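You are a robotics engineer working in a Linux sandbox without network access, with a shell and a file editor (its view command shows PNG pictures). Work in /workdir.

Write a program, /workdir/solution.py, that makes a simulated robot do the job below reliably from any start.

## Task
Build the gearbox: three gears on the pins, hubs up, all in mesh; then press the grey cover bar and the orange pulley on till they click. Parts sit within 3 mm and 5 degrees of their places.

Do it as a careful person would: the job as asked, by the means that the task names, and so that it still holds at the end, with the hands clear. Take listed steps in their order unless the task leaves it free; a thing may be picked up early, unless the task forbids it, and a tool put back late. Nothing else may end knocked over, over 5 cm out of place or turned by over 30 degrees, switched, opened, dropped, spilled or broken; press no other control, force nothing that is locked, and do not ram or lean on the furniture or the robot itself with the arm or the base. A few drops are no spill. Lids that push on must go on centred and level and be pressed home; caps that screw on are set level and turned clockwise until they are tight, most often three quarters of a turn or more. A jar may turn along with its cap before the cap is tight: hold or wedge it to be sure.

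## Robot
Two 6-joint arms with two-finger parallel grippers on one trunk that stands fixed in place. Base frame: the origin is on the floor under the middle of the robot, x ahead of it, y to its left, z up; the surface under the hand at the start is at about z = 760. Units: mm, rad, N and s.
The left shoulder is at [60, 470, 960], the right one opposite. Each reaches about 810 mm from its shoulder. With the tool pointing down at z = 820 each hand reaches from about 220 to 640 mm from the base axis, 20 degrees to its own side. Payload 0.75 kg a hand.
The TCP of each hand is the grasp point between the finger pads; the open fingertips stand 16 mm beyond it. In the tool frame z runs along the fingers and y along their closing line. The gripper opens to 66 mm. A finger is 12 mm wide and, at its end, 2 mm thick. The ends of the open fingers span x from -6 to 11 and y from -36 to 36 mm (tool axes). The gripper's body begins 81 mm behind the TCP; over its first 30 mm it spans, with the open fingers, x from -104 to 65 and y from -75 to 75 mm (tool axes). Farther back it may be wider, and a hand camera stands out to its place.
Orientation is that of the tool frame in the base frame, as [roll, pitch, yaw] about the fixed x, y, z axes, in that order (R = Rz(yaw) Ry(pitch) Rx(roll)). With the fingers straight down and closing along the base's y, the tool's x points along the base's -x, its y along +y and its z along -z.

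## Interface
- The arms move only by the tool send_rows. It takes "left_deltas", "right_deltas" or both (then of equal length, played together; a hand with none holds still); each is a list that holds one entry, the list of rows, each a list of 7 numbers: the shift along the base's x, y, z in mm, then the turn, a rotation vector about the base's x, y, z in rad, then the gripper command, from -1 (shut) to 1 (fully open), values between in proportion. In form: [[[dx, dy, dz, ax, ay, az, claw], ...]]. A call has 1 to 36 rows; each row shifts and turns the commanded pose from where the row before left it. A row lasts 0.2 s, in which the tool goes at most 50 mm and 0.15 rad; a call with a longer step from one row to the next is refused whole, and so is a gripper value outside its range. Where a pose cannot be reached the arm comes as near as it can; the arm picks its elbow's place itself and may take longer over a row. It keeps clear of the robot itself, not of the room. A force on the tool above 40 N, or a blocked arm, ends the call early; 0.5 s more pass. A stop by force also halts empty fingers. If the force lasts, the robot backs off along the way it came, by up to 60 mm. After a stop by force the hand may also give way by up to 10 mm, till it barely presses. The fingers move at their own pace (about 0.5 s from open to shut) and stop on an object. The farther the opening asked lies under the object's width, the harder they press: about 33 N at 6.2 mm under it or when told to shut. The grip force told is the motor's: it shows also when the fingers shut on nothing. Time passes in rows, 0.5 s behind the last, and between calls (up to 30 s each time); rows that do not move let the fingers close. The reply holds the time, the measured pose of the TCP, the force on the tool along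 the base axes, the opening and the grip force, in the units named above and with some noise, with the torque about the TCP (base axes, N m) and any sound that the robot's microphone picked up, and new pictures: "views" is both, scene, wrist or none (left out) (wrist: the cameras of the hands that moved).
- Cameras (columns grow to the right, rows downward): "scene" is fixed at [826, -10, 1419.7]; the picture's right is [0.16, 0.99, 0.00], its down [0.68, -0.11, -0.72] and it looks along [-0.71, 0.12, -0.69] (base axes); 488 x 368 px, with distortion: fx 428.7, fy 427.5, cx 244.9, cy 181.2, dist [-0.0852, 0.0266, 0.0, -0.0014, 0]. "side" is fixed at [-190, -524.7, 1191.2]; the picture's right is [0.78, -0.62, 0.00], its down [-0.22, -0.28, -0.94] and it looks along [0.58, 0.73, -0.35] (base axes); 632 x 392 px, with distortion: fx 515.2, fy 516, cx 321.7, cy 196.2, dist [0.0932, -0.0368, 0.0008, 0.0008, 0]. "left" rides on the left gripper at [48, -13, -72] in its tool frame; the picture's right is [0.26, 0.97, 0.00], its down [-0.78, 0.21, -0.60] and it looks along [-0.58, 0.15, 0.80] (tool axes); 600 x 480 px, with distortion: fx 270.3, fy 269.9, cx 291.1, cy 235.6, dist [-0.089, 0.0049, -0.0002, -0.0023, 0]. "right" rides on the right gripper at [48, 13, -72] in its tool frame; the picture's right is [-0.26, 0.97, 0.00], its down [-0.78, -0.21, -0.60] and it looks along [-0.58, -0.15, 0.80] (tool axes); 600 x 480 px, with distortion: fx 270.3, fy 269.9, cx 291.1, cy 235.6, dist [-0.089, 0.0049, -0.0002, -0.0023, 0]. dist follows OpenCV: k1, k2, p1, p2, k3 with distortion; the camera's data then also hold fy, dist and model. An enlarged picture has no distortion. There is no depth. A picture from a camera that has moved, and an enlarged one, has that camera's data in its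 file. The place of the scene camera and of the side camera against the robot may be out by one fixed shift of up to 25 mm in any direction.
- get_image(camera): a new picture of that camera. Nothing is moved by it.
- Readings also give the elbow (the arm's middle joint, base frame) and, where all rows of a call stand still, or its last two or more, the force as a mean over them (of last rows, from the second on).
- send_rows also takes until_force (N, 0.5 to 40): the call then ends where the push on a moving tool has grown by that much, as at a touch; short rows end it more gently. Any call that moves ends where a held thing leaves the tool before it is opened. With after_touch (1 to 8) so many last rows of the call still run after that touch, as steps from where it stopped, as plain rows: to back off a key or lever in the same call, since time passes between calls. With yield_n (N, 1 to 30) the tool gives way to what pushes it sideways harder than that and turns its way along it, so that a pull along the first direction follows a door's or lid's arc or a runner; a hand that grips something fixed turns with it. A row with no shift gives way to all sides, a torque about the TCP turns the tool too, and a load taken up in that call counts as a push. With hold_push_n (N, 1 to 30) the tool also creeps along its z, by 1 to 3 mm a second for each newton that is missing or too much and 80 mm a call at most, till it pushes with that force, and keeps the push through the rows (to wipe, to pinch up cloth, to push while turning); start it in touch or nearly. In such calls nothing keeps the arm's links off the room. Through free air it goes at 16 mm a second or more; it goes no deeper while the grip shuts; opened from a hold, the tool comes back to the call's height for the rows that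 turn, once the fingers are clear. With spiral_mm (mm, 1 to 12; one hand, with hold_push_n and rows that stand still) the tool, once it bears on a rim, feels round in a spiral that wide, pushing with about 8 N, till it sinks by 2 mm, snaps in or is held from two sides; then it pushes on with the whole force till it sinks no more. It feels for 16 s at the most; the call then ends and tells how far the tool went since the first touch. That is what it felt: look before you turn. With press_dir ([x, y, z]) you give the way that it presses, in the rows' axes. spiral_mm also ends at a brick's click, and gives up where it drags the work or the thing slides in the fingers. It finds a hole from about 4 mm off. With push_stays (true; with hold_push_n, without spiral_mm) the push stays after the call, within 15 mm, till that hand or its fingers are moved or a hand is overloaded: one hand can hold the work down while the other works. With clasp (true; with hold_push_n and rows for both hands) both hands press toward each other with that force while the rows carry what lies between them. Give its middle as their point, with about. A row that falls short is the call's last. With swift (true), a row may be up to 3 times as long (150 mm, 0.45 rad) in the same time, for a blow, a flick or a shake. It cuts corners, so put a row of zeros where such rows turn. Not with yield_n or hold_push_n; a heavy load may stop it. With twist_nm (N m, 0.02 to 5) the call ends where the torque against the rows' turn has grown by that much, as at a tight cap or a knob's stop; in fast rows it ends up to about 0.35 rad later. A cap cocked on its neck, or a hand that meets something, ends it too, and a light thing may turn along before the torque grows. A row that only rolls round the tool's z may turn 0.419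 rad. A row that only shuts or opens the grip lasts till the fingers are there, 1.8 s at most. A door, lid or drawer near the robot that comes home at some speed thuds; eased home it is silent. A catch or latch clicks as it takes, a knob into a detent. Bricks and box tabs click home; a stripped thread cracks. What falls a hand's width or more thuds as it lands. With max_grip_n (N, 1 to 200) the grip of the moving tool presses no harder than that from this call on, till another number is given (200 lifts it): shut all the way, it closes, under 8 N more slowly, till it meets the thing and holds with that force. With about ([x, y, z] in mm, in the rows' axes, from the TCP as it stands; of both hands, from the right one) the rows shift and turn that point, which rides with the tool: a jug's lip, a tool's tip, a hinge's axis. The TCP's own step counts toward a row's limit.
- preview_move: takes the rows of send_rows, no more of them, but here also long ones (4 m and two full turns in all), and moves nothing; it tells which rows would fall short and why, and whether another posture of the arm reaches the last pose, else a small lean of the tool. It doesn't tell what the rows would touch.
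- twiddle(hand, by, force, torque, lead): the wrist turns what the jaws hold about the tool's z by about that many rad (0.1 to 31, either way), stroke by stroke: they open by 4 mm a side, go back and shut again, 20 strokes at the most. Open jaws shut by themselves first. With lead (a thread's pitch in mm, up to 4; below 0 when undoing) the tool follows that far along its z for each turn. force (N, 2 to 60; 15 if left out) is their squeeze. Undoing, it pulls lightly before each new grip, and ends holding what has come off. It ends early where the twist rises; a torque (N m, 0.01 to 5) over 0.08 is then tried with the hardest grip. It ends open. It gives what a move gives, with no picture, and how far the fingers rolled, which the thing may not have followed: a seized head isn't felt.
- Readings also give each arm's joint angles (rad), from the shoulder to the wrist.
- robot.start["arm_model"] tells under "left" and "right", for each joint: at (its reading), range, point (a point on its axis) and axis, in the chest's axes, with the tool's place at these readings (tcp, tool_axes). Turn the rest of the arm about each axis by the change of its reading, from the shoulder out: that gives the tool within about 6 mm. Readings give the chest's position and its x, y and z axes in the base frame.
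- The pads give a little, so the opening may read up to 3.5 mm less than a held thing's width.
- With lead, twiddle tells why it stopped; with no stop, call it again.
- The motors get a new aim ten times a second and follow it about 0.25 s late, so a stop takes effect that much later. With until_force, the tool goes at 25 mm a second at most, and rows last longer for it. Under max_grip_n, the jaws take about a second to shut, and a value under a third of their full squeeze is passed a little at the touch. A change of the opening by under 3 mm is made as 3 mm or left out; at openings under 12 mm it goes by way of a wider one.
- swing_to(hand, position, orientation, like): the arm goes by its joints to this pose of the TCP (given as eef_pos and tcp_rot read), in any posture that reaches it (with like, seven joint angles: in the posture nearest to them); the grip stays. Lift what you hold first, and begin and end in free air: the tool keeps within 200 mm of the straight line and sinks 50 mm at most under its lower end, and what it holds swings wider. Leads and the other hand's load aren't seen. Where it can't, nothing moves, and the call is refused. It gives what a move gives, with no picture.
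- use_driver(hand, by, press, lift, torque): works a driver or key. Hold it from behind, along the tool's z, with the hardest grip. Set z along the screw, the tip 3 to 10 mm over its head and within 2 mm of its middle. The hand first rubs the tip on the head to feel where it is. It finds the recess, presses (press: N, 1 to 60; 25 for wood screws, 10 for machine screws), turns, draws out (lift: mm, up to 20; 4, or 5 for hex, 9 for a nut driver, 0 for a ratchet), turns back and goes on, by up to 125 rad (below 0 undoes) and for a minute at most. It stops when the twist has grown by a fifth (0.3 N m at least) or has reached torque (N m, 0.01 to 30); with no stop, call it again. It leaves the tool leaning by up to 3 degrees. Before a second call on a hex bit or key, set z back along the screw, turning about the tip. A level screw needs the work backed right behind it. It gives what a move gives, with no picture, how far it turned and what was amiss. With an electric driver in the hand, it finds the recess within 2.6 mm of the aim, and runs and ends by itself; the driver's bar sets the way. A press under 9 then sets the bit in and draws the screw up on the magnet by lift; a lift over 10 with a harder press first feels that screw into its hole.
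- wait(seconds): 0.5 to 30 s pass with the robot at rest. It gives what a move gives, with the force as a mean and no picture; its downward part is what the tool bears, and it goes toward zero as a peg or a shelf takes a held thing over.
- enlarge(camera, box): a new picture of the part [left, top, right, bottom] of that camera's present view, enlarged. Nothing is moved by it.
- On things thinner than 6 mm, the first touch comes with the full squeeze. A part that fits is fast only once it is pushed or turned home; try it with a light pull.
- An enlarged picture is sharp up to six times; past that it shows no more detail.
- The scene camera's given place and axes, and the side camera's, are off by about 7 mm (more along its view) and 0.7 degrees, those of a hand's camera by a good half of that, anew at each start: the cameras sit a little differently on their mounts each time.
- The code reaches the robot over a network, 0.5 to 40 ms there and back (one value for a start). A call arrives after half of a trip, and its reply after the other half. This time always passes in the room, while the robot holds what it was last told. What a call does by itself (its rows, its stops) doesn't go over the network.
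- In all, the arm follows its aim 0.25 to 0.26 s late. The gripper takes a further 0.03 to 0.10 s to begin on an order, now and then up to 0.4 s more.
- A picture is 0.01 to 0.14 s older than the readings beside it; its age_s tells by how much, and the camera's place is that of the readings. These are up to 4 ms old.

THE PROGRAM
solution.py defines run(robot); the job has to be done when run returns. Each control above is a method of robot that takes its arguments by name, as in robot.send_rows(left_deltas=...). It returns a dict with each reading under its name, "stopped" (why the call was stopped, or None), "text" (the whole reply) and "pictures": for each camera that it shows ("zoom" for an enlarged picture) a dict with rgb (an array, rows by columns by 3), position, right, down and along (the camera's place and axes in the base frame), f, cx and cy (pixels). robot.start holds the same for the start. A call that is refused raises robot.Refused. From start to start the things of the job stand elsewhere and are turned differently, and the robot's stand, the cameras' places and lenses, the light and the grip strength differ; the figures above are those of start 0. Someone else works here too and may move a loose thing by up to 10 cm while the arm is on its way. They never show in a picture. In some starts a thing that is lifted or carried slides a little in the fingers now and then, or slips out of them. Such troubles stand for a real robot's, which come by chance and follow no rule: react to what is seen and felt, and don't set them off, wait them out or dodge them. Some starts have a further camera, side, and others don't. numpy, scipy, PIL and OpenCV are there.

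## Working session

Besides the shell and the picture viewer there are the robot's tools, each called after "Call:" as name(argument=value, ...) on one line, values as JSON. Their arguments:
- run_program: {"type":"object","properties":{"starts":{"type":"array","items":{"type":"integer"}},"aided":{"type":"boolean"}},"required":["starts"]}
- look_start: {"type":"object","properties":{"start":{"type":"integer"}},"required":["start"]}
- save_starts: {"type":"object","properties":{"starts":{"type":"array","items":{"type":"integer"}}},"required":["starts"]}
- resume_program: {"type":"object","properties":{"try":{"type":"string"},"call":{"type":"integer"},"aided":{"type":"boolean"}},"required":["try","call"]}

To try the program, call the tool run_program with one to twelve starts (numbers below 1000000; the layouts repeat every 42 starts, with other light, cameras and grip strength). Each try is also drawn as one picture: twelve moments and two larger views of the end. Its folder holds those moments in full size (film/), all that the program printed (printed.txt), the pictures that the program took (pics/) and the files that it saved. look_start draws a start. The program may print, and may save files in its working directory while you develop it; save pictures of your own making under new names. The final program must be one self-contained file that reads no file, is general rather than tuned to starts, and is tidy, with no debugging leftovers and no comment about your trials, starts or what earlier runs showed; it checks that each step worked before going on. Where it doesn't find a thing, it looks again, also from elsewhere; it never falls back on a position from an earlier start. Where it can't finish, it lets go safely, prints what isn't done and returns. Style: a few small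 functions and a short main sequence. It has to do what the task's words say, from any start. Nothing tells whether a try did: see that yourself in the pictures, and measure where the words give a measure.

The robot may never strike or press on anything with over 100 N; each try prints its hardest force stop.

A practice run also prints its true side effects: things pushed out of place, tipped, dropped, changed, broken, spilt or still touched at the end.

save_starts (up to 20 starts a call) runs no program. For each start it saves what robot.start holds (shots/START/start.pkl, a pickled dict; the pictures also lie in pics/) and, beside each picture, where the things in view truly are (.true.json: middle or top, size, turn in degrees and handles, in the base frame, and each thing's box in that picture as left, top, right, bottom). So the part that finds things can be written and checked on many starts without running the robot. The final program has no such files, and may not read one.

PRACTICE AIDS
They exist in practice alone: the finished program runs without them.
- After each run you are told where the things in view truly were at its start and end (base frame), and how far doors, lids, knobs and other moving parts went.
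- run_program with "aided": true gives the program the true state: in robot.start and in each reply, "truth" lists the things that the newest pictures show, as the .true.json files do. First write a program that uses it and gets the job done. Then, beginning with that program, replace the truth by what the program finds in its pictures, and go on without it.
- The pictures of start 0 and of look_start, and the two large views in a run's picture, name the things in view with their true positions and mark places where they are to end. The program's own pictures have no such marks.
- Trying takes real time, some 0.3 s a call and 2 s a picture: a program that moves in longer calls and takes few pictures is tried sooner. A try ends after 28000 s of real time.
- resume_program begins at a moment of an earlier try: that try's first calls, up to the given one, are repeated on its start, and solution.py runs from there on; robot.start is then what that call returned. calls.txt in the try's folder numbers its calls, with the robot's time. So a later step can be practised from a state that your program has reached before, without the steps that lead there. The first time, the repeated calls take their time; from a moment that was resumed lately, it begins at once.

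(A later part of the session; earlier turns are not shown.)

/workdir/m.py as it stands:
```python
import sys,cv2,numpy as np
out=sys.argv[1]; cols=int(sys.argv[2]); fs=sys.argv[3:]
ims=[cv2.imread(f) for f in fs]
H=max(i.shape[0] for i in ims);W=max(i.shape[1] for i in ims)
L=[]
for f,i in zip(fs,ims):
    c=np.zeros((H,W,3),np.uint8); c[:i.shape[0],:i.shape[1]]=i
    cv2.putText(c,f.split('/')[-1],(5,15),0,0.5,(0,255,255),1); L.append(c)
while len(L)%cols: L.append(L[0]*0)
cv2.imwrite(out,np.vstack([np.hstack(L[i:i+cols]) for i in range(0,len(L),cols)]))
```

Call:
run_program(starts=[12,14,17,20,22,24,27,28,30,31], aided=true)

```text
start 12: the program ran to its end; ended at 544 s after 338 calls; force stops 0; side effects: none; picture: runs/029_start12/film.png
truly, at the start (base frame, mm): gearbox base middle [477.0, -17.0, 794.0], turned -99.0 degrees; white gear middle [372.0, -275.0, 768.0], turned 130.0 degrees; red gear middle [354.0, 165.0, 768.0], turned -46.0 degrees; blue gear middle [524.0, 181.0, 776.0], turned -102.0 degrees; cover bar middle [375.0, -60.0, 764.0], turned -99.0 degrees; pulley middle [463.0, -205.0, 766.0], turned 125.0 degrees; test button middle [626.0, 138.0, 780.0], slid to -0.0 (shut 0.0, open 2.0); yellow battery tester middle [645.0, 155.0, 774.0], turned -94.0 degrees; yellow bell button middle [652.0, 323.0, 779.0], slid to -0.0 (shut 0.0, open 2.0); servo dial middle [652.0, 370.0, 790.0], turned to 0.0 degrees (shut 0.0, open 180.0); motor switch middle [643.0, 419.0, 782.0], slid to 0.0 (shut 0.0, open 12.0); green practice board middle [595.0, -35.0, 774.0], turned -90.0 degrees; steel board holder middle [595.0, -35.0, 767.0], turned -90.0 degrees; board power switch middle [641.0, 457.0, 782.0], slid to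 0.0 (shut 0.0, open 12.0); yellow propeller middle [750.0, 270.0, 806.0], turned to -0.0 degrees (shut 0.0, open 360.0); experiment board middle [700.0, 360.0, 780.0], turned -87.0 degrees
truly, at the end (base frame, mm): gearbox base middle [434.0, -60.0, 794.0], turned -97.0 degrees; white gear middle [438.0, -32.0, 800.0], turned -174.0 degrees; red gear middle [434.0, -61.0, 807.0], turned -108.0 degrees; blue gear middle [430.0, -94.0, 822.0], turned -138.0 degrees; cover bar middle [375.0, -60.0, 764.0], turned -99.0 degrees; pulley middle [463.0, -205.0, 766.0], turned 125.0 degrees; empty white reel middle [535.0, -595.0, 772.0], turned -70.0 degrees; motor switch middle [643.0, 419.0, 782.0], slid to 0.0 (shut 0.0, open 12.0); servo dial middle [652.0, 370.0, 790.0], turned to 0.0 degrees (shut 0.0, open 180.0); board power switch middle [641.0, 457.0, 782.0], slid to 0.0 (shut 0.0, open 12.0)
truly, parts that move: test button slides from 0 (shut) to 2 (open) mm: -0 at the start, -0 to -0 on the way, -0 at the end; yellow bell button slides from 0 (shut) to 2 (open) mm: -0 at the start, -0 to -0 on the way, -0 at the end; servo dial turns from 0 (shut) to 180 (open) degrees: 0 at the start, 0 to 0 on the way, 0 at the end; motor switch slides from 0 (shut) to 12 (open) mm: 0 at the start, 0 to 0 on the way, 0 at the end; board power switch slides from 0 (shut) to 12 (open) mm: 0 at the start, 0 to 0 on the way, 0 at the end; yellow propeller turns from 0 (shut) to 360 (open) degrees: -0 at the start, -0 to -0 on the way, -0 at the end; tester contact spring slides from 0 (shut) to 2 (open) mm: -0 at the start, -0 to -0 on the way, -0 at the end; top desk drawer slides from 0 (shut) to 360 (open) mm: 0 at the start, 0 to 0 on the way, 0 at the end
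c147 #78 the white gear does not find its pins
c306 #159 the cover bar is out of reach
c310 #162 the cover bar is out of reach
c314 #165 the cover bar is out of reach
c318 #168 the cover bar is out of reach
c322 #171 the cover bar is out of reach
c326 #174 the cover bar is out of reach
c330 #177 the cover bar is out of reach
c334 #180 the cover bar is out of reach
c338 #183 the cover bar is out of reach
Not fitted: cover bar, pulley (the cover bar is out of reach).

start 14: the program ran to its end; ended at 483 s after 303 calls; force stops 0; side effects: none; picture: runs/029_start14/film.png
truly, at the start (base frame, mm): gearbox base middle [464.0, 8.0, 794.0], turned 75.0 degrees; white gear middle [449.0, -233.0, 768.0], turned -32.0 degrees; red gear middle [389.0, 160.0, 768.0], turned -120.0 degrees; blue gear middle [476.0, 205.0, 776.0], turned -71.0 degrees; cover bar middle [362.0, -47.0, 764.0], turned -83.0 degrees; pulley middle [533.0, -118.0, 766.0], turned 14.0 degrees; tester contact spring middle [621.0, 182.0, 785.0], slid to -0.0 (shut 0.0, open 2.0); green practice board middle [595.0, -35.0, 774.0], turned -90.0 degrees; steel board holder middle [595.0, -35.0, 767.0], turned -90.0 degrees; test button middle [626.0, 138.0, 780.0], slid to -0.0 (shut 0.0, open 2.0); yellow bell button middle [652.0, 323.0, 779.0], slid to -0.0 (shut 0.0, open 2.0); yellow battery tester middle [645.0, 155.0, 774.0], turned -94.0 degrees; servo dial middle [653.0, 369.0, 790.0], turned to 0.0 degrees (shut 0.0, open 180.0); soldering iron middle [661.0, -156.0, 799.0], turned -90.0 degrees; soldering iron rest middle [660.0, -140.0, 783.0], turned -90.0 degrees; motor switch middle [643.0, 419.0, 782.0], slid to 0.0 (shut 0.0, open 12.0)
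truly, at the end (base frame, mm): gearbox base middle [464.0, 8.0, 794.0], turned 75.0 degrees; white gear middle [457.0, -20.0, 800.0], turned -9.0 degrees; red gear middle [465.0, 9.0, 807.0], turned -161.0 degrees; blue gear middle [473.0, 40.0, 822.0], turned -87.0 degrees; cover bar middle [464.0, 8.0, 821.0], turned 75.0 degrees; pulley middle [473.0, 40.0, 832.0], turned 32.0 degrees; empty white reel middle [535.0, -595.0, 772.0], turned -70.0 degrees; motor switch middle [643.0, 419.0, 782.0], slid to 0.0 (shut 0.0, open 12.0); servo dial middle [653.0, 369.0, 790.0], turned to 0.0 degrees (shut 0.0, open 180.0); board power switch middle [641.0, 457.0, 782.0], slid to 0.0 (shut 0.0, open 12.0)
truly, parts that move: tester contact spring slides from 0 (shut) to 2 (open) mm: -0 at the start, -0 to -0 on the way, -0 at the end; test button slides from 0 (shut) to 2 (open) mm: -0 at the start, -0 to -0 on the way, -0 at the end; yellow bell button slides from 0 (shut) to 2 (open) mm: -0 at the start, -0 to -0 on the way, -0 at the end; servo dial turns from 0 (shut) to 180 (open) degrees: 0 at the start, 0 to 0 on the way, 0 at the end; motor switch slides from 0 (shut) to 12 (open) mm: 0 at the start, 0 to 0 on the way, 0 at the end; second bay contact spring slides from 0 (shut) to 2 (open) mm: -0 at the start, -0 to -0 on the way, -0 at the end; first bay contact spring slides from 0 (shut) to 2 (open) mm: -0 at the start, -0 to -0 on the way, -0 at the end; board power switch slides from 0 (shut) to 12 (open) mm: 0 at the start, 0 to 0 on the way, 0 at the end
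c172 #81 the cover bar is not where it was
c237 #116 heard: snap
c297 #140 heard: snap

start 17: the program ran to its end; ended at 660 s after 371 calls; force stops 0; side effects: none; picture: runs/029_start17/film.png
truly, at the start (base frame, mm): gearbox base middle [446.0, -78.0, 794.0], turned -97.0 degrees; white gear middle [397.0, 64.0, 768.0], turned 115.0 degrees; red gear middle [430.0, 200.0, 768.0], turned 26.0 degrees; blue gear middle [469.0, 63.0, 776.0], turned -106.0 degrees; cover bar middle [349.0, -59.0, 764.0], turned -77.0 degrees; pulley middle [538.0, 45.0, 766.0], turned 106.0 degrees; green practice board middle [595.0, -35.0, 774.0], turned -90.0 degrees; steel board holder middle [595.0, -35.0, 767.0], turned -90.0 degrees; soldering iron middle [661.0, -155.0, 799.0], turned -90.0 degrees; soldering iron rest middle [660.0, -140.0, 783.0], turned -90.0 degrees; test button middle [626.0, 138.0, 780.0], slid to -0.0 (shut 0.0, open 2.0); yellow battery tester middle [645.0, 155.0, 774.0], turned -94.0 degrees; white battery charger middle [720.0, 15.0, 777.0], turned -88.0 degrees
truly, at the end (base frame, mm): gearbox base middle [440.0, -83.0, 794.0], turned -97.0 degrees; white gear middle [443.0, -55.0, 800.0], turned 129.0 degrees; red gear middle [439.0, -84.0, 807.0], turned -19.0 degrees; blue gear middle [436.0, -116.0, 822.0], turned -133.0 degrees; cover bar middle [440.0, -83.0, 821.0], turned -97.0 degrees; pulley middle [436.0, -116.0, 832.0], turned 43.0 degrees; empty white reel middle [535.0, -595.0, 772.0], turned -70.0 degrees; motor switch middle [643.0, 419.0, 782.0], slid to 0.0 (shut 0.0, open 12.0); servo dial middle [652.0, 370.0, 790.0], turned to 0.0 degrees (shut 0.0, open 180.0)
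truly, parts that move: test button slides from 0 (shut) to 2 (open) mm: -0 at the start, -0 to -0 on the way, -0 at the end; motor switch slides from 0 (shut) to 12 (open) mm: 0 at the start, 0 to 0 on the way, 0 at the end; servo dial turns from 0 (shut) to 180 (open) degrees: 0 at the start, 0 to 0 on the way, 0 at the end; board power switch slides from 0 (shut) to 12 (open) mm: 0 at the start, 0 to 0 on the way, 0 at the end; kitchen scale tare button slides from 0 (shut) to 2 (open) mm: -0 at the start, -0 to -0 on the way, -0 at the end; yellow bell button slides from 0 (shut) to 2 (open) mm: -0 at the start, -0 to -0 on the way, -0 at the end; yellow propeller turns from 0 (shut) to 360 (open) degrees: -0 at the start, -0 to -0 on the way, -0 at the end; spray head slides from 0 (shut) to 5 (open) mm: -0 at the start, -0 to -0 on the way, -0 at the end
c280 #137 heard: snap
c367 #171 heard: snap

start 20: the program ran to its end; ended at 558 s after 334 calls; force stops 0; side effects: none; picture: runs/029_start20/film.png
truly, at the start (base frame, mm): gearbox base middle [414.0, -87.0, 794.0], turned 156.0 degrees; white gear middle [383.0, -215.0, 768.0], turned -116.0 degrees; red gear middle [467.0, 34.0, 768.0], turned 173.0 degrees; blue gear middle [361.0, 107.0, 776.0], turned -62.0 degrees; cover bar middle [478.0, 205.0, 764.0], turned 23.0 degrees; pulley middle [480.0, -187.0, 766.0], turned 179.0 degrees; tester contact spring middle [621.0, 182.0, 785.0], slid to -0.0 (shut 0.0, open 2.0); test button middle [626.0, 138.0, 780.0], slid to -0.0 (shut 0.0, open 2.0); green practice board middle [595.0, -35.0, 774.0], turned -90.0 degrees; yellow battery tester middle [645.0, 155.0, 774.0], turned -94.0 degrees; steel board holder middle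 [595.0, -35.0, 767.0], turned -90.0 degrees; soldering iron middle [661.0, -155.0, 799.0], turned -90.0 degrees; first bay contact spring middle [676.0, 30.0, 791.0], slid to -0.0 (shut 0.0, open 2.0); soldering iron rest middle [660.0, -140.0, 783.0], turned -90.0 degrees; second bay contact spring middle [677.0, -4.0, 791.0], slid to -0.0 (shut 0.0, open 2.0); yellow bell button middle [652.0, 323.0, 779.0], slid to -0.0 (shut 0.0, open 2.0)
truly, at the end (base frame, mm): gearbox base middle [414.0, -88.0, 794.0], turned 156.0 degrees; white gear middle [439.0, -99.0, 800.0], turned -91.0 degrees; red gear middle [413.0, -87.0, 807.0], turned 169.0 degrees; blue gear middle [383.0, -74.0, 822.0], turned -91.0 degrees; cover bar middle [414.0, -88.0, 821.0], turned 156.0 degrees; pulley middle [383.0, -74.0, 832.0], turned 125.0 degrees; empty white reel middle [535.0, -595.0, 772.0], turned -70.0 degrees; motor switch middle [643.0, 419.0, 782.0], slid to 0.0 (shut 0.0, open 12.0); kitchen scale tare button middle [624.0, -525.0, 779.0], slid to -0.0 (shut 0.0, open 2.0); servo dial middle [652.0, 370.0, 790.0], turned to 0.0 degrees (shut 0.0, open 180.0); board power switch middle [641.0, 457.0, 782.0], slid to 0.0 (shut 0.0, open 12.0); yellow bell button middle [652.0, 323.0, 779.0], slid to -0.0 (shut 0.0, open 2.0)
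truly, parts that move: tester contact spring slides from 0 (shut) to 2 (open) mm: -0 at the start, -0 to -0 on the way, -0 at the end; test button slides from 0 (shut) to 2 (open) mm: -0 at the start, -0 to -0 on the way, -0 at the end; first bay contact spring slides from 0 (shut) to 2 (open) mm: -0 at the start, -0 to -0 on the way, -0 at the end; second bay contact spring slides from 0 (shut) to 2 (open) mm: -0 at the start, -0 to -0 on the way, -0 at the end; yellow bell button slides from 0 (shut) to 2 (open) mm: -0 at the start, -0 to -0 on the way, -0 at the end; motor switch slides from 0 (shut) to 12 (open) mm: 0 at the start, 0 to 0 on the way, 0 at the end; servo dial turns from 0 (shut) to 180 (open) degrees: 0 at the start, 0 to 0 on the way, 0 at the end; board power switch slides from 0 (shut) to 12 (open) mm: 0 at the start, 0 to 0 on the way, 0 at the end
c36 #9 the white gear is not where it was
c273 #129 heard: snap
c330 #154 heard: snap

start 22: the program ran to its end; ended at 467 s after 286 calls; force stops 0; side effects: none; picture: runs/029_start22/film.png
truly, at the start (base frame, mm): gearbox base middle [461.0, 28.0, 794.0], turned -86.0 degrees; white gear middle [548.0, -81.0, 768.0], turned 157.0 degrees; red gear middle [418.0, 189.0, 768.0], turned 119.0 degrees; blue gear middle [546.0, 182.0, 776.0], turned -176.0 degrees; cover bar middle [372.0, -60.0, 764.0], turned -82.0 degrees; pulley middle [535.0, 86.0, 766.0], turned -173.0 degrees; green practice board middle [595.0, 15.0, 774.0], turned -90.0 degrees; steel board holder middle [595.0, 15.0, 767.0], turned -90.0 degrees; soldering iron middle [661.0, -105.0, 799.0], turned -90.0 degrees; test button middle [626.0, 188.0, 780.0], slid to -0.0 (shut 0.0, open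 2.0); soldering iron rest middle [660.0, -90.0, 783.0], turned -90.0 degrees; yellow battery tester middle [645.0, 205.0, 774.0], turned -94.0 degrees; yellow bell button middle [652.0, 373.0, 779.0], slid to -0.0 (shut 0.0, open 2.0)
truly, at the end (base frame, mm): gearbox base middle [460.0, 27.0, 794.0], turned -86.0 degrees; white gear middle [458.0, 54.0, 800.0], turned 173.0 degrees; red gear middle [460.0, 26.0, 807.0], turned 118.0 degrees; blue gear middle [463.0, -8.0, 822.0], turned 161.0 degrees; cover bar middle [460.0, 27.0, 821.0], turned -86.0 degrees; pulley middle [463.0, -8.0, 832.0], turned -126.0 degrees; empty white reel middle [535.0, -545.0, 772.0], turned -70.0 degrees; tester contact spring middle [621.0, 232.0, 785.0], slid to -0.0 (shut 0.0, open 2.0); kitchen scale tare button middle [624.0, -475.0, 779.0], slid to -0.0 (shut 0.0, open 2.0); servo dial middle [652.0, 420.0, 790.0], turned to 0.0 degrees (shut 0.0, open 180.0); yellow bell button middle [652.0, 373.0, 779.0], slid to -0.0 (shut 0.0, open 2.0); motor switch middle [643.0, 469.0, 782.0], slid to 0.0 (shut 0.0, open 12.0)
truly, parts that move: test button slides from 0 (shut) to 2 (open) mm: -0 at the start, -0 to -0 on the way, -0 at the end; yellow bell button slides from 0 (shut) to 2 (open) mm: -0 at the start, -0 to -0 on the way, -0 at the end; servo dial turns from 0 (shut) to 180 (open) degrees: 0 at the start, 0 to 0 on the way, 0 at the end; motor switch slides from 0 (shut) to 12 (open) mm: 0 at the start, 0 to 0 on the way, 0 at the end; board power switch slides from 0 (shut) to 12 (open) mm: 0 at the start, 0 to 0 on the way, 0 at the end; kitchen scale tare button slides from 0 (shut) to 2 (open) mm: -0 at the start, -0 to -0 on the way, -0 at the end; tester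 contact spring slides from 0 (shut) to 2 (open) mm: -0 at the start, -0 to -0 on the way, -0 at the end; spray head slides from 0 (shut) to 5 (open) mm: -0 at the start, -0 to -0 on the way, -0 at the end
c220 #106 heard: snap
c280 #130 heard: snap

start 24: the program ran to its end; ended at 1035 s after 551 calls; force stops 0; side effects: none; picture: runs/029_start24/film.png
truly, at the start (base frame, mm): gearbox base middle [476.0, -32.0, 794.0], turned 118.0 degrees; white gear middle [559.0, -190.0, 768.0], turned 151.0 degrees; red gear middle [465.0, 111.0, 768.0], turned 0.0 degrees; blue gear middle [477.0, 184.0, 776.0], turned 94.0 degrees; cover bar middle [371.0, -19.0, 764.0], turned -88.0 degrees; pulley middle [478.0, -231.0, 766.0], turned 112.0 degrees
truly, at the end (base frame, mm): gearbox base middle [479.0, -75.0, 794.0], turned 116.0 degrees; white gear middle [491.0, -101.0, 800.0], turned 132.0 degrees; red gear middle [479.0, -75.0, 807.0], turned -34.0 degrees; blue gear middle [465.0, -44.0, 822.0], turned 64.0 degrees; cover bar middle [479.0, -75.0, 821.0], turned 116.0 degrees; pulley middle [465.0, -44.0, 832.0], turned 129.0 degrees; empty white reel middle [535.0, -595.0, 772.0], turned -70.0 degrees; kitchen scale tare button middle [624.0, -525.0, 779.0], slid to -0.0 (shut 0.0, open 2.0); motor switch middle [643.0, 419.0, 782.0], slid to 0.0 (shut 0.0, open 12.0); servo dial middle [652.0, 370.0, 790.0], turned to 0.0 degrees (shut 0.0, open 180.0); board power switch middle [641.0, 457.0, 782.0], slid to 0.0 (shut 0.0, open 12.0)
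truly, parts that move: motor switch slides from 0 (shut) to 12 (open) mm: 0 at the start, 0 to 0 on the way, 0 at the end; servo dial turns from 0 (shut) to 180 (open) degrees: 0 at the start, 0 to 0 on the way, 0 at the end; board power switch slides from 0 (shut) to 12 (open) mm: 0 at the start, 0 to 0 on the way, 0 at the end; yellow bell button slides from 0 (shut) to 2 (open) mm: -0 at the start, -0 to -0 on the way, -0 at the end; kitchen scale tare button slides from 0 (shut) to 2 (open) mm: -0 at the start, -0 to -0 on the way, -0 at the end; test button slides from 0 (shut) to 2 (open) mm: -0 at the start, -0 to -0 on the way, -0 at the end; spray head slides from 0 (shut) to 5 (open) mm: -0 at the start, -0 to -0 on the way, -0 at the end; soldering switch slides from 0 (shut) to 12 (open) mm: 0 at the start, 0 to 0 on the way, 0 at the end
c239 #121 the blue gear does not find its pins
c322 #173 the blue gear does not find its pins
c486 #261 heard: snap
c547 #286 heard: snap

start 27: the program ran to its end; ended at 575 s after 342 calls; force stops 0; side effects: none; picture: runs/029_start27/film.png
truly, at the start (base frame, mm): gearbox base middle [425.0, 179.0, 794.0], turned 95.0 degrees; white gear middle [364.0, -59.0, 768.0], turned -15.0 degrees; red gear middle [405.0, -139.0, 768.0], turned -13.0 degrees; blue gear middle [451.0, -22.0, 776.0], turned -149.0 degrees; cover bar middle [293.0, 50.0, 764.0], turned -80.0 degrees; pulley middle [505.0, -101.0, 766.0], turned -21.0 degrees; test button middle [576.0, 188.0, 780.0], slid to -0.0 (shut 0.0, open 2.0); yellow battery tester middle [595.0, 205.0, 774.0], turned -94.0 degrees; yellow bell button middle [602.0, 373.0, 779.0], slid to -0.0 (shut 0.0, open 2.0); green practice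 board middle [545.0, 15.0, 774.0], turned -90.0 degrees; steel board holder middle [545.0, 15.0, 767.0], turned -90.0 degrees; servo dial middle [603.0, 419.0, 790.0], turned to 0.0 degrees (shut 0.0, open 180.0); soldering iron middle [611.0, -106.0, 799.0], turned -90.0 degrees; motor switch middle [593.0, 469.0, 782.0], slid to 0.0 (shut 0.0, open 12.0); soldering iron rest middle [610.0, -90.0, 783.0], turned -90.0 degrees; yellow propeller middle [700.0, 320.0, 806.0], turned to -0.0 degrees (shut 0.0, open 360.0)
truly, at the end (base frame, mm): gearbox base middle [425.0, 179.0, 794.0], turned 95.0 degrees; white gear middle [428.0, 151.0, 800.0], turned 1.0 degrees; red gear middle [425.0, 180.0, 807.0], turned 14.0 degrees; blue gear middle [422.0, 213.0, 822.0], turned -132.0 degrees; cover bar middle [425.0, 179.0, 821.0], turned 95.0 degrees; pulley middle [422.0, 213.0, 832.0], turned 57.0 degrees; empty white reel middle [485.0, -545.0, 772.0], turned -70.0 degrees; kitchen scale tare button middle [574.0, -475.0, 779.0], slid to -0.0 (shut 0.0, open 2.0); servo dial middle [603.0, 419.0, 790.0], turned to 0.0 degrees (shut 0.0, open 180.0); yellow bell button middle [602.0, 373.0, 779.0], slid to -0.0 (shut 0.0, open 2.0); motor switch middle [593.0, 469.0, 782.0], slid to 0.0 (shut 0.0, open 12.0); board power switch middle [591.0, 507.0, 782.0], slid to 0.0 (shut 0.0, open 12.0); test button middle [576.0, 188.0, 780.0], slid to -0.0 (shut 0.0, open 2.0); top desk drawer middle [435.0, -469.0, 618.0], slid to 0.0 (shut 0.0, open 360.0); yellow battery tester middle [595.0, 205.0, 774.0], turned -94.0 degrees; mug middle [580.0, -620.0, 807.0], turned -120.0 degrees
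truly, parts that move: test button slides from 0 (shut) to 2 (open) mm: -0 at the start, -0 to -0 on the way, -0 at the end; yellow bell button slides from 0 (shut) to 2 (open) mm: -0 at the start, -0 to -0 on the way, -0 at the end; servo dial turns from 0 (shut) to 180 (open) degrees: 0 at the start, 0 to 0 on the way, 0 at the end; motor switch slides from 0 (shut) to 12 (open) mm: 0 at the start, 0 to 0 on the way, 0 at the end; yellow propeller turns from 0 (shut) to 360 (open) degrees: -0 at the start, -0 to -0 on the way, -0 at the end; board power switch slides from 0 (shut) to 12 (open) mm: 0 at the start, 0 to 0 on the way, 0 at the end; kitchen scale tare button slides from 0 (shut) to 2 (open) mm: -0 at the start, -0 to -0 on the way, -0 at the end; top desk drawer slides from 0 (shut) to 360 (open) mm: 0 at the start, 0 to 0 on the way, 0 at the end
c32 #10 the white gear is not where it was
c260 #129 heard: snap
c339 #159 heard: snap

start 28: the program ran to its end; ended at 1630 s after 962 calls; force stops 0; side effects: none; picture: runs/029_start28/film.png
truly, at the start (base frame, mm): gearbox base middle [414.0, -152.0, 794.0], turned -13.0 degrees; white gear middle [459.0, 87.0, 768.0], turned -120.0 degrees; red gear middle [430.0, 208.0, 768.0], turned -4.0 degrees; blue gear middle [517.0, 11.0, 776.0], turned -173.0 degrees; cover bar middle [348.0, 186.0, 764.0], turned 94.0 degrees; pulley middle [444.0, 7.0, 766.0], turned 83.0 degrees; green practice board middle [595.0, 65.0, 774.0], turned -90.0 degrees; soldering iron middle [661.0, -56.0, 799.0], turned -90.0 degrees; steel board holder middle [595.0, 65.0, 767.0], turned -90.0 degrees; test button middle [626.0, 238.0, 780.0], slid to -0.0 (shut 0.0, open 2.0); soldering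 iron rest middle [660.0, -40.0, 783.0], turned -90.0 degrees; first bay contact spring middle [676.0, 130.0, 791.0], slid to -0.0 (shut 0.0, open 2.0); second bay contact spring middle [677.0, 96.0, 791.0], slid to -0.0 (shut 0.0, open 2.0)
truly, at the end (base frame, mm): gearbox base middle [413.0, -156.0, 794.0], turned -16.0 degrees; white gear middle [386.0, -149.0, 800.0], turned -151.0 degrees; red gear middle [414.0, -156.0, 807.0], turned -50.0 degrees; blue gear middle [446.0, -166.0, 822.0], turned 151.0 degrees; cover bar middle [370.0, -42.0, 772.0], turned 52.0 degrees; pulley middle [444.0, 7.0, 766.0], turned 83.0 degrees; empty white reel middle [535.0, -495.0, 772.0], turned -70.0 degrees; kitchen scale tare button middle [624.0, -425.0, 779.0], slid to -0.0 (shut 0.0, open 2.0); top desk drawer middle [485.0, -419.0, 618.0], slid to 0.0 (shut 0.0, open 360.0); test button middle [626.0, 238.0, 780.0], slid to -0.0 (shut 0.0, open 2.0)
truly, parts that move: test button slides from 0 (shut) to 2 (open) mm: -0 at the start, -0 to -0 on the way, -0 at the end; first bay contact spring slides from 0 (shut) to 2 (open) mm: -0 at the start, -0 to -0 on the way, -0 at the end; second bay contact spring slides from 0 (shut) to 2 (open) mm: -0 at the start, -0 to -0 on the way, -0 at the end; kitchen scale tare button slides from 0 (shut) to 2 (open) mm: -0 at the start, -0 to -0 on the way, -0 at the end; top desk drawer slides from 0 (shut) to 360 (open) mm: 0 at the start, 0 to 0 on the way, 0 at the end; yellow bell button slides from 0 (shut) to 2 (open) mm: -0 at the start, -0 to -0 on the way, -0 at the end; servo dial turns from 0 (shut) to 180 (open) degrees: 0 at the start, 0 to 0 on the way, 0 at the end; motor switch slides from 0 (shut) to 12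 (open) mm: 0 at the start, 0 to 0 on the way, 0 at the end
c190 #86 the blue gear is not where it was
c287 #130 the cover bar is not in the hand
c336 #148 the cover bar is not in the hand
c440 #211 the cover bar is nowhere to be seen
c544 #274 the cover bar is nowhere to be seen
c649 #338 the cover bar is nowhere to be seen
c753 #401 the cover bar is nowhere to be seen
c857 #464 the cover bar is nowhere to be seen
c961 #527 the cover bar is nowhere to be seen
Not fitted: cover bar, pulley (the cover bar is nowhere to be seen).

start 30: the program ran to its end; ended at 874 s after 500 calls; force stops 0; side effects: none; picture: runs/029_start30/film.png
truly, at the start (base frame, mm): gearbox base middle [476.0, 89.0, 794.0], turned 86.0 degrees; white gear middle [355.0, -138.0, 768.0], turned 117.0 degrees; red gear middle [516.0, -147.0, 768.0], turned 6.0 degrees; blue gear middle [390.0, 292.0, 776.0], turned -13.0 degrees; cover bar middle [357.0, 134.0, 764.0], turned 98.0 degrees; pulley middle [340.0, -52.0, 766.0], turned 158.0 degrees; green practice board middle [595.0, 65.0, 774.0], turned -90.0 degrees; steel board holder middle [595.0, 65.0, 767.0], turned -90.0 degrees; test button middle [626.0, 238.0, 780.0], slid to -0.0 (shut 0.0, open 2.0)
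truly, at the end (base frame, mm): gearbox base middle [475.0, 91.0, 794.0], turned 87.0 degrees; white gear middle [473.0, 63.0, 800.0], turned 122.0 degrees; red gear middle [475.0, 92.0, 807.0], turned 7.0 degrees; blue gear middle [477.0, 125.0, 822.0], turned -22.0 degrees; cover bar middle [475.0, 91.0, 821.0], turned 87.0 degrees; pulley middle [340.0, -52.0, 766.0], turned 158.0 degrees; empty white reel middle [535.0, -495.0, 772.0], turned -70.0 degrees; kitchen scale tare button middle [624.0, -425.0, 779.0], slid to -0.0 (shut 0.0, open 2.0); top desk drawer middle [485.0, -419.0, 618.0], slid to 0.0 (shut 0.0, open 360.0); test button middle [626.0, 238.0, 780.0], slid to -0.0 (shut 0.0, open 2.0); mug middle [630.0, -570.0, 807.0], turned -120.0 degrees
truly, parts that move: test button slides from 0 (shut) to 2 (open) mm: -0 at the start, -0 to -0 on the way, -0 at the end; kitchen scale tare button slides from 0 (shut) to 2 (open) mm: -0 at the start, -0 to -0 on the way, -0 at the end; top desk drawer slides from 0 (shut) to 360 (open) mm: 0 at the start, 0 to 0 on the way, 0 at the end; yellow bell button slides from 0 (shut) to 2 (open) mm: -0 at the start, -0 to -0 on the way, -0 at the end; spray head slides from 0 (shut) to 5 (open) mm: -0 at the start, -0 to -0 on the way, -0 at the end; yellow propeller turns from 0 (shut) to 360 (open) degrees: -0 at the start, -0 to -0 on the way, -0 at the end; first bay contact spring slides from 0 (shut) to 2 (open) mm: -0 at the start, -0 to -0 on the way, -0 at the end; soldering switch slides from 0 (shut) to 12 (open) mm: 0 at the start, 0 to 0 on the way, 0 at the end
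c234 #108 the cover bar is not where it was
c255 #117 the cover bar is not in the hand
c326 #151 the cover bar does not click
c355 #158 the cover bar does not click
c384 #165 the cover bar does not click
c412 #172 the cover bar does not click
c441 #179 the cover bar does not click
c470 #186 the cover bar does not click
c499 #193 the cover bar does not click
Not fitted: cover bar, pulley (the cover bar does not click).

start 31: the program ran to its end; ended at 587 s after 343 calls; force stops 0; side effects: none; picture: runs/029_start31/film.png
truly, at the start (base frame, mm): gearbox base middle [493.0, 18.0, 794.0], turned 92.0 degrees; white gear middle [461.0, -135.0, 768.0], turned 119.0 degrees; red gear middle [377.0, 165.0, 768.0], turned -7.0 degrees; blue gear middle [507.0, 159.0, 776.0], turned -73.0 degrees; cover bar middle [365.0, -101.0, 764.0], turned -113.0 degrees; pulley middle [555.0, -146.0, 766.0], turned -95.0 degrees; green practice board middle [595.0, -35.0, 774.0], turned -90.0 degrees; steel board holder middle [595.0, -35.0, 767.0], turned -90.0 degrees; soldering iron middle [661.0, -156.0, 799.0], turned -90.0 degrees; soldering iron rest middle [660.0, -140.0, 783.0], turned -90.0 degrees; test button middle [626.0, 138.0, 780.0], slid to -0.0 (shut 0.0, open 2.0)
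truly, at the end (base frame, mm): gearbox base middle [493.0, 18.0, 794.0], turned 92.0 degrees; white gear middle [494.0, -10.0, 800.0], turned 95.0 degrees; red gear middle [493.0, 19.0, 807.0], turned -44.0 degrees; blue gear middle [493.0, 52.0, 822.0], turned -86.0 degrees; cover bar middle [493.0, 18.0, 821.0], turned 92.0 degrees; pulley middle [493.0, 52.0, 832.0], turned -58.0 degrees; empty white reel middle [535.0, -595.0, 772.0], turned -70.0 degrees; motor switch middle [643.0, 419.0, 782.0], slid to 0.0 (shut 0.0, open 12.0); servo dial middle [653.0, 369.0, 790.0], turned to 0.0 degrees (shut 0.0, open 180.0); board power switch middle [641.0, 457.0, 782.0], slid to 0.0 (shut 0.0, open 12.0); yellow bell button middle [652.0, 323.0, 779.0], slid to -0.0 (shut 0.0, open 2.0); kitchen scale tare button middle [624.0, -525.0, 779.0], slid to -0.0 (shut 0.0, open 2.0)
truly, parts that move: test button slides from 0 (shut) to 2 (open) mm: -0 at the start, -0 to -0 on the way, -0 at the end; motor switch slides from 0 (shut) to 12 (open) mm: 0 at the start, 0 to 0 on the way, 0 at the end; servo dial turns from 0 (shut) to 180 (open) degrees: 0 at the start, 0 to 0 on the way, 0 at the end; board power switch slides from 0 (shut) to 12 (open) mm: 0 at the start, 0 to 0 on the way, 0 at the end; yellow bell button slides from 0 (shut) to 2 (open) mm: -0 at the start, -0 to -0 on the way, -0 at the end; yellow propeller turns from 0 (shut) to 360 (open) degrees: -0 at the start, -0 to -0 on the way, -0 at the end; spray head slides from 0 (shut) to 5 (open) mm: -0 at the start, -0 to -0 on the way, -0 at the end; first bay contact spring slides from 0 (shut) to 2 (open) mm: -0 at the start, -0 to -0 on the way, -0 at the end
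c249 #123 heard: snap
c338 #157 heard: snap
```

```bash
cd /workdir; ls; ls runs | tail -20; wc -l src/*.py; cat mk.sh; cat dev/ctx.sh; cat mv.sh
```

```text
__pycache__
dev
m.py
mk.sh
mont.py
mv.sh
pics
runs
shots
solution.py
src
start0
tab.py
v
024_start4
025_start1
026_start1
027_start4
028_start10
028_start5
028_start6
028_start7
028_start8
028_start9
029_start12
029_start14
029_start17
029_start20
029_start22
029_start24
029_start27
029_start28
029_start30
029_start31
  112 src/a_geo.py
  197 src/b_shapes.py
  227 src/c_vision.py
  297 src/d_arm.py
   95 src/e_plan.py
  320 src/f_task.py
   80 src/x_dbg.py
   64 src/x_exp1.py
   19 src/x_exp2.py
   56 src/x_exp3.py
   73 src/x_exp4.py
   24 src/x_exp5.py
   11 src/x_exp6.py
    1 src/x_r.py
 1576 total
#!/bin/sh
cd /workdir/src; cat [a-w]_*.py "$@" > ../solution.py; python3 -m py_compile ../solution.py
#!/bin/sh
# ctx.sh RUN before after : lines round each trouble
grep -B${2:-6} -A${3:-3} -E "trouble|limit" /workdir/runs/$1/log.txt | cut -c1-200
#!/bin/sh
# mv.sh run[_start] cols scale n...
d=$(ls -d runs/$1*|head -1);c=$2;s=$3;shift 3;f=""
for n in "$@"; do f="$f $d/d$(printf %03d $n).jpg"; done
python3 m.py v/a.png $c $f && python3 -c "
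import cv2;i=cv2.imread('v/a.png');cv2.imwrite('v/a.png',cv2.resize(i,None,fx=$s,fy=$s,interpolation=cv2.INTER_AREA))"
```

```bash
cd /workdir; cat src/f_task.py
```

```text
# ---------------------------------------------------------------- the job

class Job:
    """The robot's hands and cameras, and where the things were last seen."""

    def __init__(self, robot):
        self.troubles = Trouble, robot.Refused
        self.scene = Camera(robot, 'scene')
        self.hands = [Hand(robot, 'left'), Hand(robot, 'right')]
        self.base, self.origin = Base(), None
        self.loose, self.bench, self.lookout = {}, None, None

    @property
    def holder(self):
        return next((hand for hand in self.hands if hand.load), None)

    @property
    def clicks(self):
        return sum(hand.clicks for hand in self.hands)

    def bodies(self, but):
        others = [(T, part.solids) for part, T in self.loose.items() if part is not but]
        return [STAND, (self.origin, self.base.solids)] + others

    def over(self, part):
        """The pose over its seat at which a part is lined up."""
        return self.origin @ raised(part.seat, 40)

    def park(self, but=None):
        self.lookout = None
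        for hand in self.hands:
            if hand is not but:
                hand.park()

    def stance(self, point):
        """The empty hand that gets to this point most easily, with its lean and facing; the other makes way."""
        ways = [Grasp(hand.effort(aim(point, hand.bearing(point), lean)), hand, lean, hand.bearing(point))
                for hand in self.hands if not hand.load for lean in LEANS[2:] + (0.65, 0.8)]
        effort, hand, lean, facing = easiest(ways)
        if effort == np.inf:
            raise Trouble('a place is out of reach')
        self.park(but=hand)
        hand.open(66)
        return hand, lean, facing

    # ---- looking

    def inspect(self, shape, T, hand, lean, facing):
        """Looks at a thing from close by and returns its pose as this hand measures it."""
        hand.travel(viewpoint(hand, shape, T, lean, facing))
        return hand.locate(shape, T)

    def seek(self, shape, last):
        """Looks for a thing with the scene camera, first where it was."""
        anywhere = spot(self.scene, shape, flat(400, 0, TABLE), (220, 400), plausible=lambda T: self.bench.inside(T) > 18)
        return find(self.scene, shape, [] if last is None else [last], anywhere)

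    def search(self, shape):
        """Looks for a thing all over the bench with the hands' cameras."""
        for y, x in itertools.product((0, -160, 160, -320, 320), (330, 480)):
            with suppress(Trouble):
                T = flat(x, y, TABLE)
                hand, lean, facing = self.stance(T[:3, 3] + 90 * UP)
                hand.travel(viewpoint(hand, shape, T, lean, facing))
                found = find(hand, shape, spot(hand, shape, T, 95))
                if found is not None:
                    return on_bench(hand.calibrate(shape, found, on_bench(found)))
        raise Trouble(f'the {shape.name} is nowhere to be seen')

    def survey(self):
        """Finds the base and the loose parts anew, with the arms out of the way."""
        self.park()
        self.bench = BenchMap(self.scene.view())
        found = self.seek(self.base, self.origin)
        self.origin = self.search(self.base) if found is None else on_bench(found)
        if found is not None and not self.scene.shift.any():
            close = self.inspect(self.base, self.origin, *self.stance(found[:3, 3] + 90 * UP))
            self.scene.shift, self.origin = (close - found)[:3, 3], on_bench(close)
            return self.survey()
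        away = self.base.parts + tuple(hand.load for hand in self.hands)
        places = {part: self.seek(part, self.loose.get(part)) for part in PARTS if part not in away}
        self.loose = {part: on_bench(T) for part, T in places.items() if T is not None and T[2, 3] < TABLE + 22}
        log('survey', show(self.origin), *[None if T is None else T[:3, 3].round() for part, T in places.items()])

    def post_lookout(self, hand):
        """Brings the other hand to where it sees the base under the part that this hand holds."""
        other = next(other for other in self.hands if other is not hand)
        other.open(66)
        other.travel(lookout_pose(other, self.origin, hand.bodies()))
        self.lookout = other, other.locate(self.base, on_bench(self.origin))

    def see_base(self, hand):
        self.origin = follow(hand.zoom(apply(self.origin, self.base.corners), 3), self.base, upright(self.origin), 2.7)

    def watch(self, hand):
        """Measures the held part and the base; returns how far the part is above its seat."""
        hand.see_load()
        T = hand.pose @ hand.held
        if self.lookout:
            other, origin = self.lookout
            across = origin @ inv(self.origin)
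            view = other.zoom(np.vstack([apply(origin, self.base.corners), apply(across @ T, hand.load.corners)]), 8)
            view.blockers += [(across @ B, solids) for B, solids in hand.bodies()]
            seen = follow(view, hand.load, across @ T, 0.3)
            view.blockers.append((seen, hand.load.solids))
            self.lookout = other, follow(view, self.base, upright(origin), 2.7)
            self.origin = T @ inv(seen) @ self.lookout[1]
        else:
            self.see_base(hand)
        log('watch', hand, self, inv(self.origin @ hand.load.seat) @ hand.pose @ hand.held)
        return (inv(self.origin @ hand.load.seat) @ hand.pose @ hand.held)[2, 3]

    def is_seated(self, part):
        """Looks whether the part sits on its seat. If so it counts as one with the base; if it is near, as loose."""
        count = PARTS.index(part)
        self.base, whole = Base(PARTS[:count]), Base(PARTS[:count + 1])
        with suppress(Trouble):
            hand, lean, facing = self.stance(apply(self.origin @ part.seat, part.height * UP))
            self.origin = self.inspect(whole, on_bench(self.origin), hand, lean, facing)
            seat = self.origin @ part.seat
            T = follow(hand.zoom(apply(seat, part.corners), 14), part, seat)
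            log('placed', part.name, show(inv(seat) @ T))
            if (abs(inv(seat) @ T)[:3, 3] < (2.5, 2.5, 3.5)).all() and tilt_of(inv(seat) @ T) < 0.08:
                self.base = whole
            else:
                self.loose[part] = T
        return self.base is whole

    # ---- fetching

    def free_spots(self, part):
        """Poses in which the part could lie on the bare bench between the arms, well spread."""
        spots = []
        for x, y in itertools.product(range(250, 440, 15), range(-210, 211, 15)):
            for yaw in [0] if part.round else np.arange(12) * np.pi / 6:
                T = flat(x, y, TABLE, yaw)
                points = apply(T, part.solids[0].corners[::2] * 0.95 if part.round else np.outer(range(-80, 81, 16), (1, 0, 0)))
                room = min(self.bench.room(points), 40) - (0 if part.round else 12)
                if room > 18:
                    spots.append((min(room, clearance(points, self.bodies(part)) - 12), T))
        chosen = []
        for room, T in sorted(spots, key=lambda spot: abs(spot[1][1, 3]) / 40 - spot[0]):
            if room > 12 and all(norm(T[:2, 3] - S[:2, 3]) > 50 or abs(wrap(yaw_of(T) - yaw_of(S))) > 0.3 for S in chosen):
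                chosen.append(T)
        return chosen[:12 if part.round else 48]

    def onward(self, part, T):
        return best_carry(self.hands, part, T, self.over(part), self.bodies(part), True)

    def detour(self, part, T):
        """What it adds to the effort to lay the part down at T on its way."""
        return 2 + min(self.onward(part, T)[0], 50)

    def choose_grasp(self, part):
        """The grasp for taking the part to its seat or, where that is awkward, to a better spot first."""
        ways = [self.onward(part, self.loose[part])[:2]]
        for T in self.free_spots(part) if ways[0][0] > AWKWARD else ():
            effort, grasp, _ = best_carry(self.hands, part, self.loose[part], T, self.bodies(part), False)
            if effort < np.inf:
                ways.append((effort + self.detour(part, T), grasp))
        effort, grasp = easiest(ways)
        if effort == np.inf:
            raise Trouble(f'the {part.name} is out of reach')
        return grasp

    def pick(self, part):
        _, hand, lean, facing = self.choose_grasp(part)
        log('plan', part.name, hand.name, lean, round(wrap(facing - hand.bearing(self.loose[part][:3, 3])), 1))
        self.park(but=hand)
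        hand.open(66)
        T = self.inspect(part, self.loose[part], hand, lean, facing)

        def look():
            nonlocal T
            T = hand.calibrate(part, follow(hand.zoom(apply(T, part.corners), 8), part, T), T)
            return grasp_pose(part, T, lean, facing)

        hand.open(part.grip + 16)
        hand.settle(grasp_pose(part, T, lean, facing), look, (part.height + 12, 6, 0, 0, 0, 0), (1.5, 2.5, 1.3), part.height + 16)
        hand.grip(part, T)
        del self.loose[part]
        hand.rise(30)
        hand.see_load()

    def deliver(self, hand):
        """Takes the held part to its seat or, where that is awkward, to a better spot; tells whether to its seat."""
        part = hand.load
        direct, facing = hand.placing(self.over(part))
        ways = [(direct, None), (100, hand.source)]
        for T in self.free_spots(part) if direct > AWKWARD else ():
            effort, turned = hand.placing(T, self.bodies(part))
            if effort < np.inf:
                ways.append((effort + self.detour(part, T), hand.carrying(T, turned)))
        _, aside = easiest(ways)
        if aside is None:
            self.set_on(hand, facing)
        else:
            hand.set_down(aside)
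        return aside is None

    # ---- fitting

    def set_on(self, hand, facing):
        """Lines the held part up over its pins, brings it down on them and lets go."""
        part = hand.load
        clear = 8 + (BLUE.seat[2, 3] + BLUE.height - part.seat[2, 3] if part is BAR else part.entry)

        def goal_at(height):
            return hand.carrying(self.origin @ raised(part.seat, height), facing)

        def look():
            self.watch(hand)
            return goal_at(clear)

        self.origin = self.inspect(self.base, on_bench(self.origin), hand, hand.lean, facing)
        hand.travel(goal_at(clear + 20))
        if part is BAR:
            self.post_lookout(hand)
        for _ in range(3):
            hand.settle(look(), look, (8, 0, 0, 0, 0), (1.3, 1.3, 3))
            hand.land(goal_at(part.entry - 5), clear - part.entry + 12)
            if self.lower(hand):
                return hand.let_go(8 if part.teeth else 16)
            hand.ease()
            hand.rise(clear + 20 - self.watch(hand))
        raise Trouble(f'the {part.name} does not find its pins')

    def lower(self, hand):
        """Slides the part down its pins, feeling round for the way where it bears on a tip or an edge."""
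        gap, snags = self.watch(hand), 0
        while gap > 3.5 and snags < 3:
            before = gap
            if hand.force[2] < 6:
                hand.rise(-min(gap, 15), 2)
            elif snags == 0:
                hand.push(8, yield_n=3)
            else:
                hand.push(10, spiral_mm=4)
            gap = self.watch(hand)
            snags += gap > before - 1
        return gap <= 3.5

    def press(self, part):
        """Presses the part down with the fingertips, one on either side of its hole, until it clicks."""
        hand, lean, facing = self.stance(apply(self.origin @ part.seat, part.height * UP))

        def goal():
            return aim(apply(self.origin @ part.seat, (part.height + 8) * UP), facing, lean) @ pose((5 * lean, 0, 0))

        def look():
            self.see_base(hand)
            return goal()

        clicks = self.clicks
        hand.open(16 if part.round else 12)
        hand.travel(raised(goal(), 30))
        hand.settle(look(), look, (10, 0, 0, 0), (2, 2, 3))
        hand.rise(-8, 2)
        for force in (12, 20, 26, 30, 30, 30):
            if self.clicks == clicks:
                hand.push(force, yield_n=1)
                log('press', force, hand.force, hand.pose[:3, 3] - goal()[:3, 3])
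        hand.ease()
        hand.rise(40)
        if self.clicks == clicks:
            raise Trouble(f'the {part.name} does not click')

    def attempt(self, part, clicks):
        """Goes on with a part from wherever it is now; returns True once it is on for good."""
        self.survey()
        if not (self.holder or part in self.loose or self.is_seated(part) or part in self.loose):
            self.loose[part] = self.search(part)
        if part in self.loose:
            self.pick(part)
        if self.holder:
            if not self.deliver(self.holder):
                return False
            if not self.is_seated(part):
                raise Trouble(f'the {part.name} is not on its seat')
        if not part.teeth and self.clicks == clicks:
            self.press(part)
        return True

    def fit(self, part):
        """Fits one part. After a failed step it looks afresh; after every third it takes the part anew."""
        clicks, reason = self.clicks, 'it cannot be brought to its seat'
        for number in range(1, 10):
            try:
                if self.holder and number % 3 == 0:
                    self.holder.set_down(self.holder.source)
                if self.attempt(part, clicks):
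                    return
            except self.troubles as trouble:
                reason = trouble
                log('trouble:', trouble)
        raise Trouble(reason)

    def finish(self):
        """Puts back what is still held and takes the hands clear."""
        if self.holder:
            with suppress(*self.troubles):
                self.holder.set_down(self.holder.source)
        self.park()


def run(robot):
    job = Job(robot)
    debug_start(robot, job)
    left = list(PARTS[len(job.base.parts):])
    try:
        for hand in job.hands:
            hand.find_fingertips()
        while left:
            job.fit(left[0])
            left.pop(0)
    except job.troubles as trouble:
        print(f'Not fitted: {", ".join(part.name for part in left)} ({trouble}).')
    job.finish()
```

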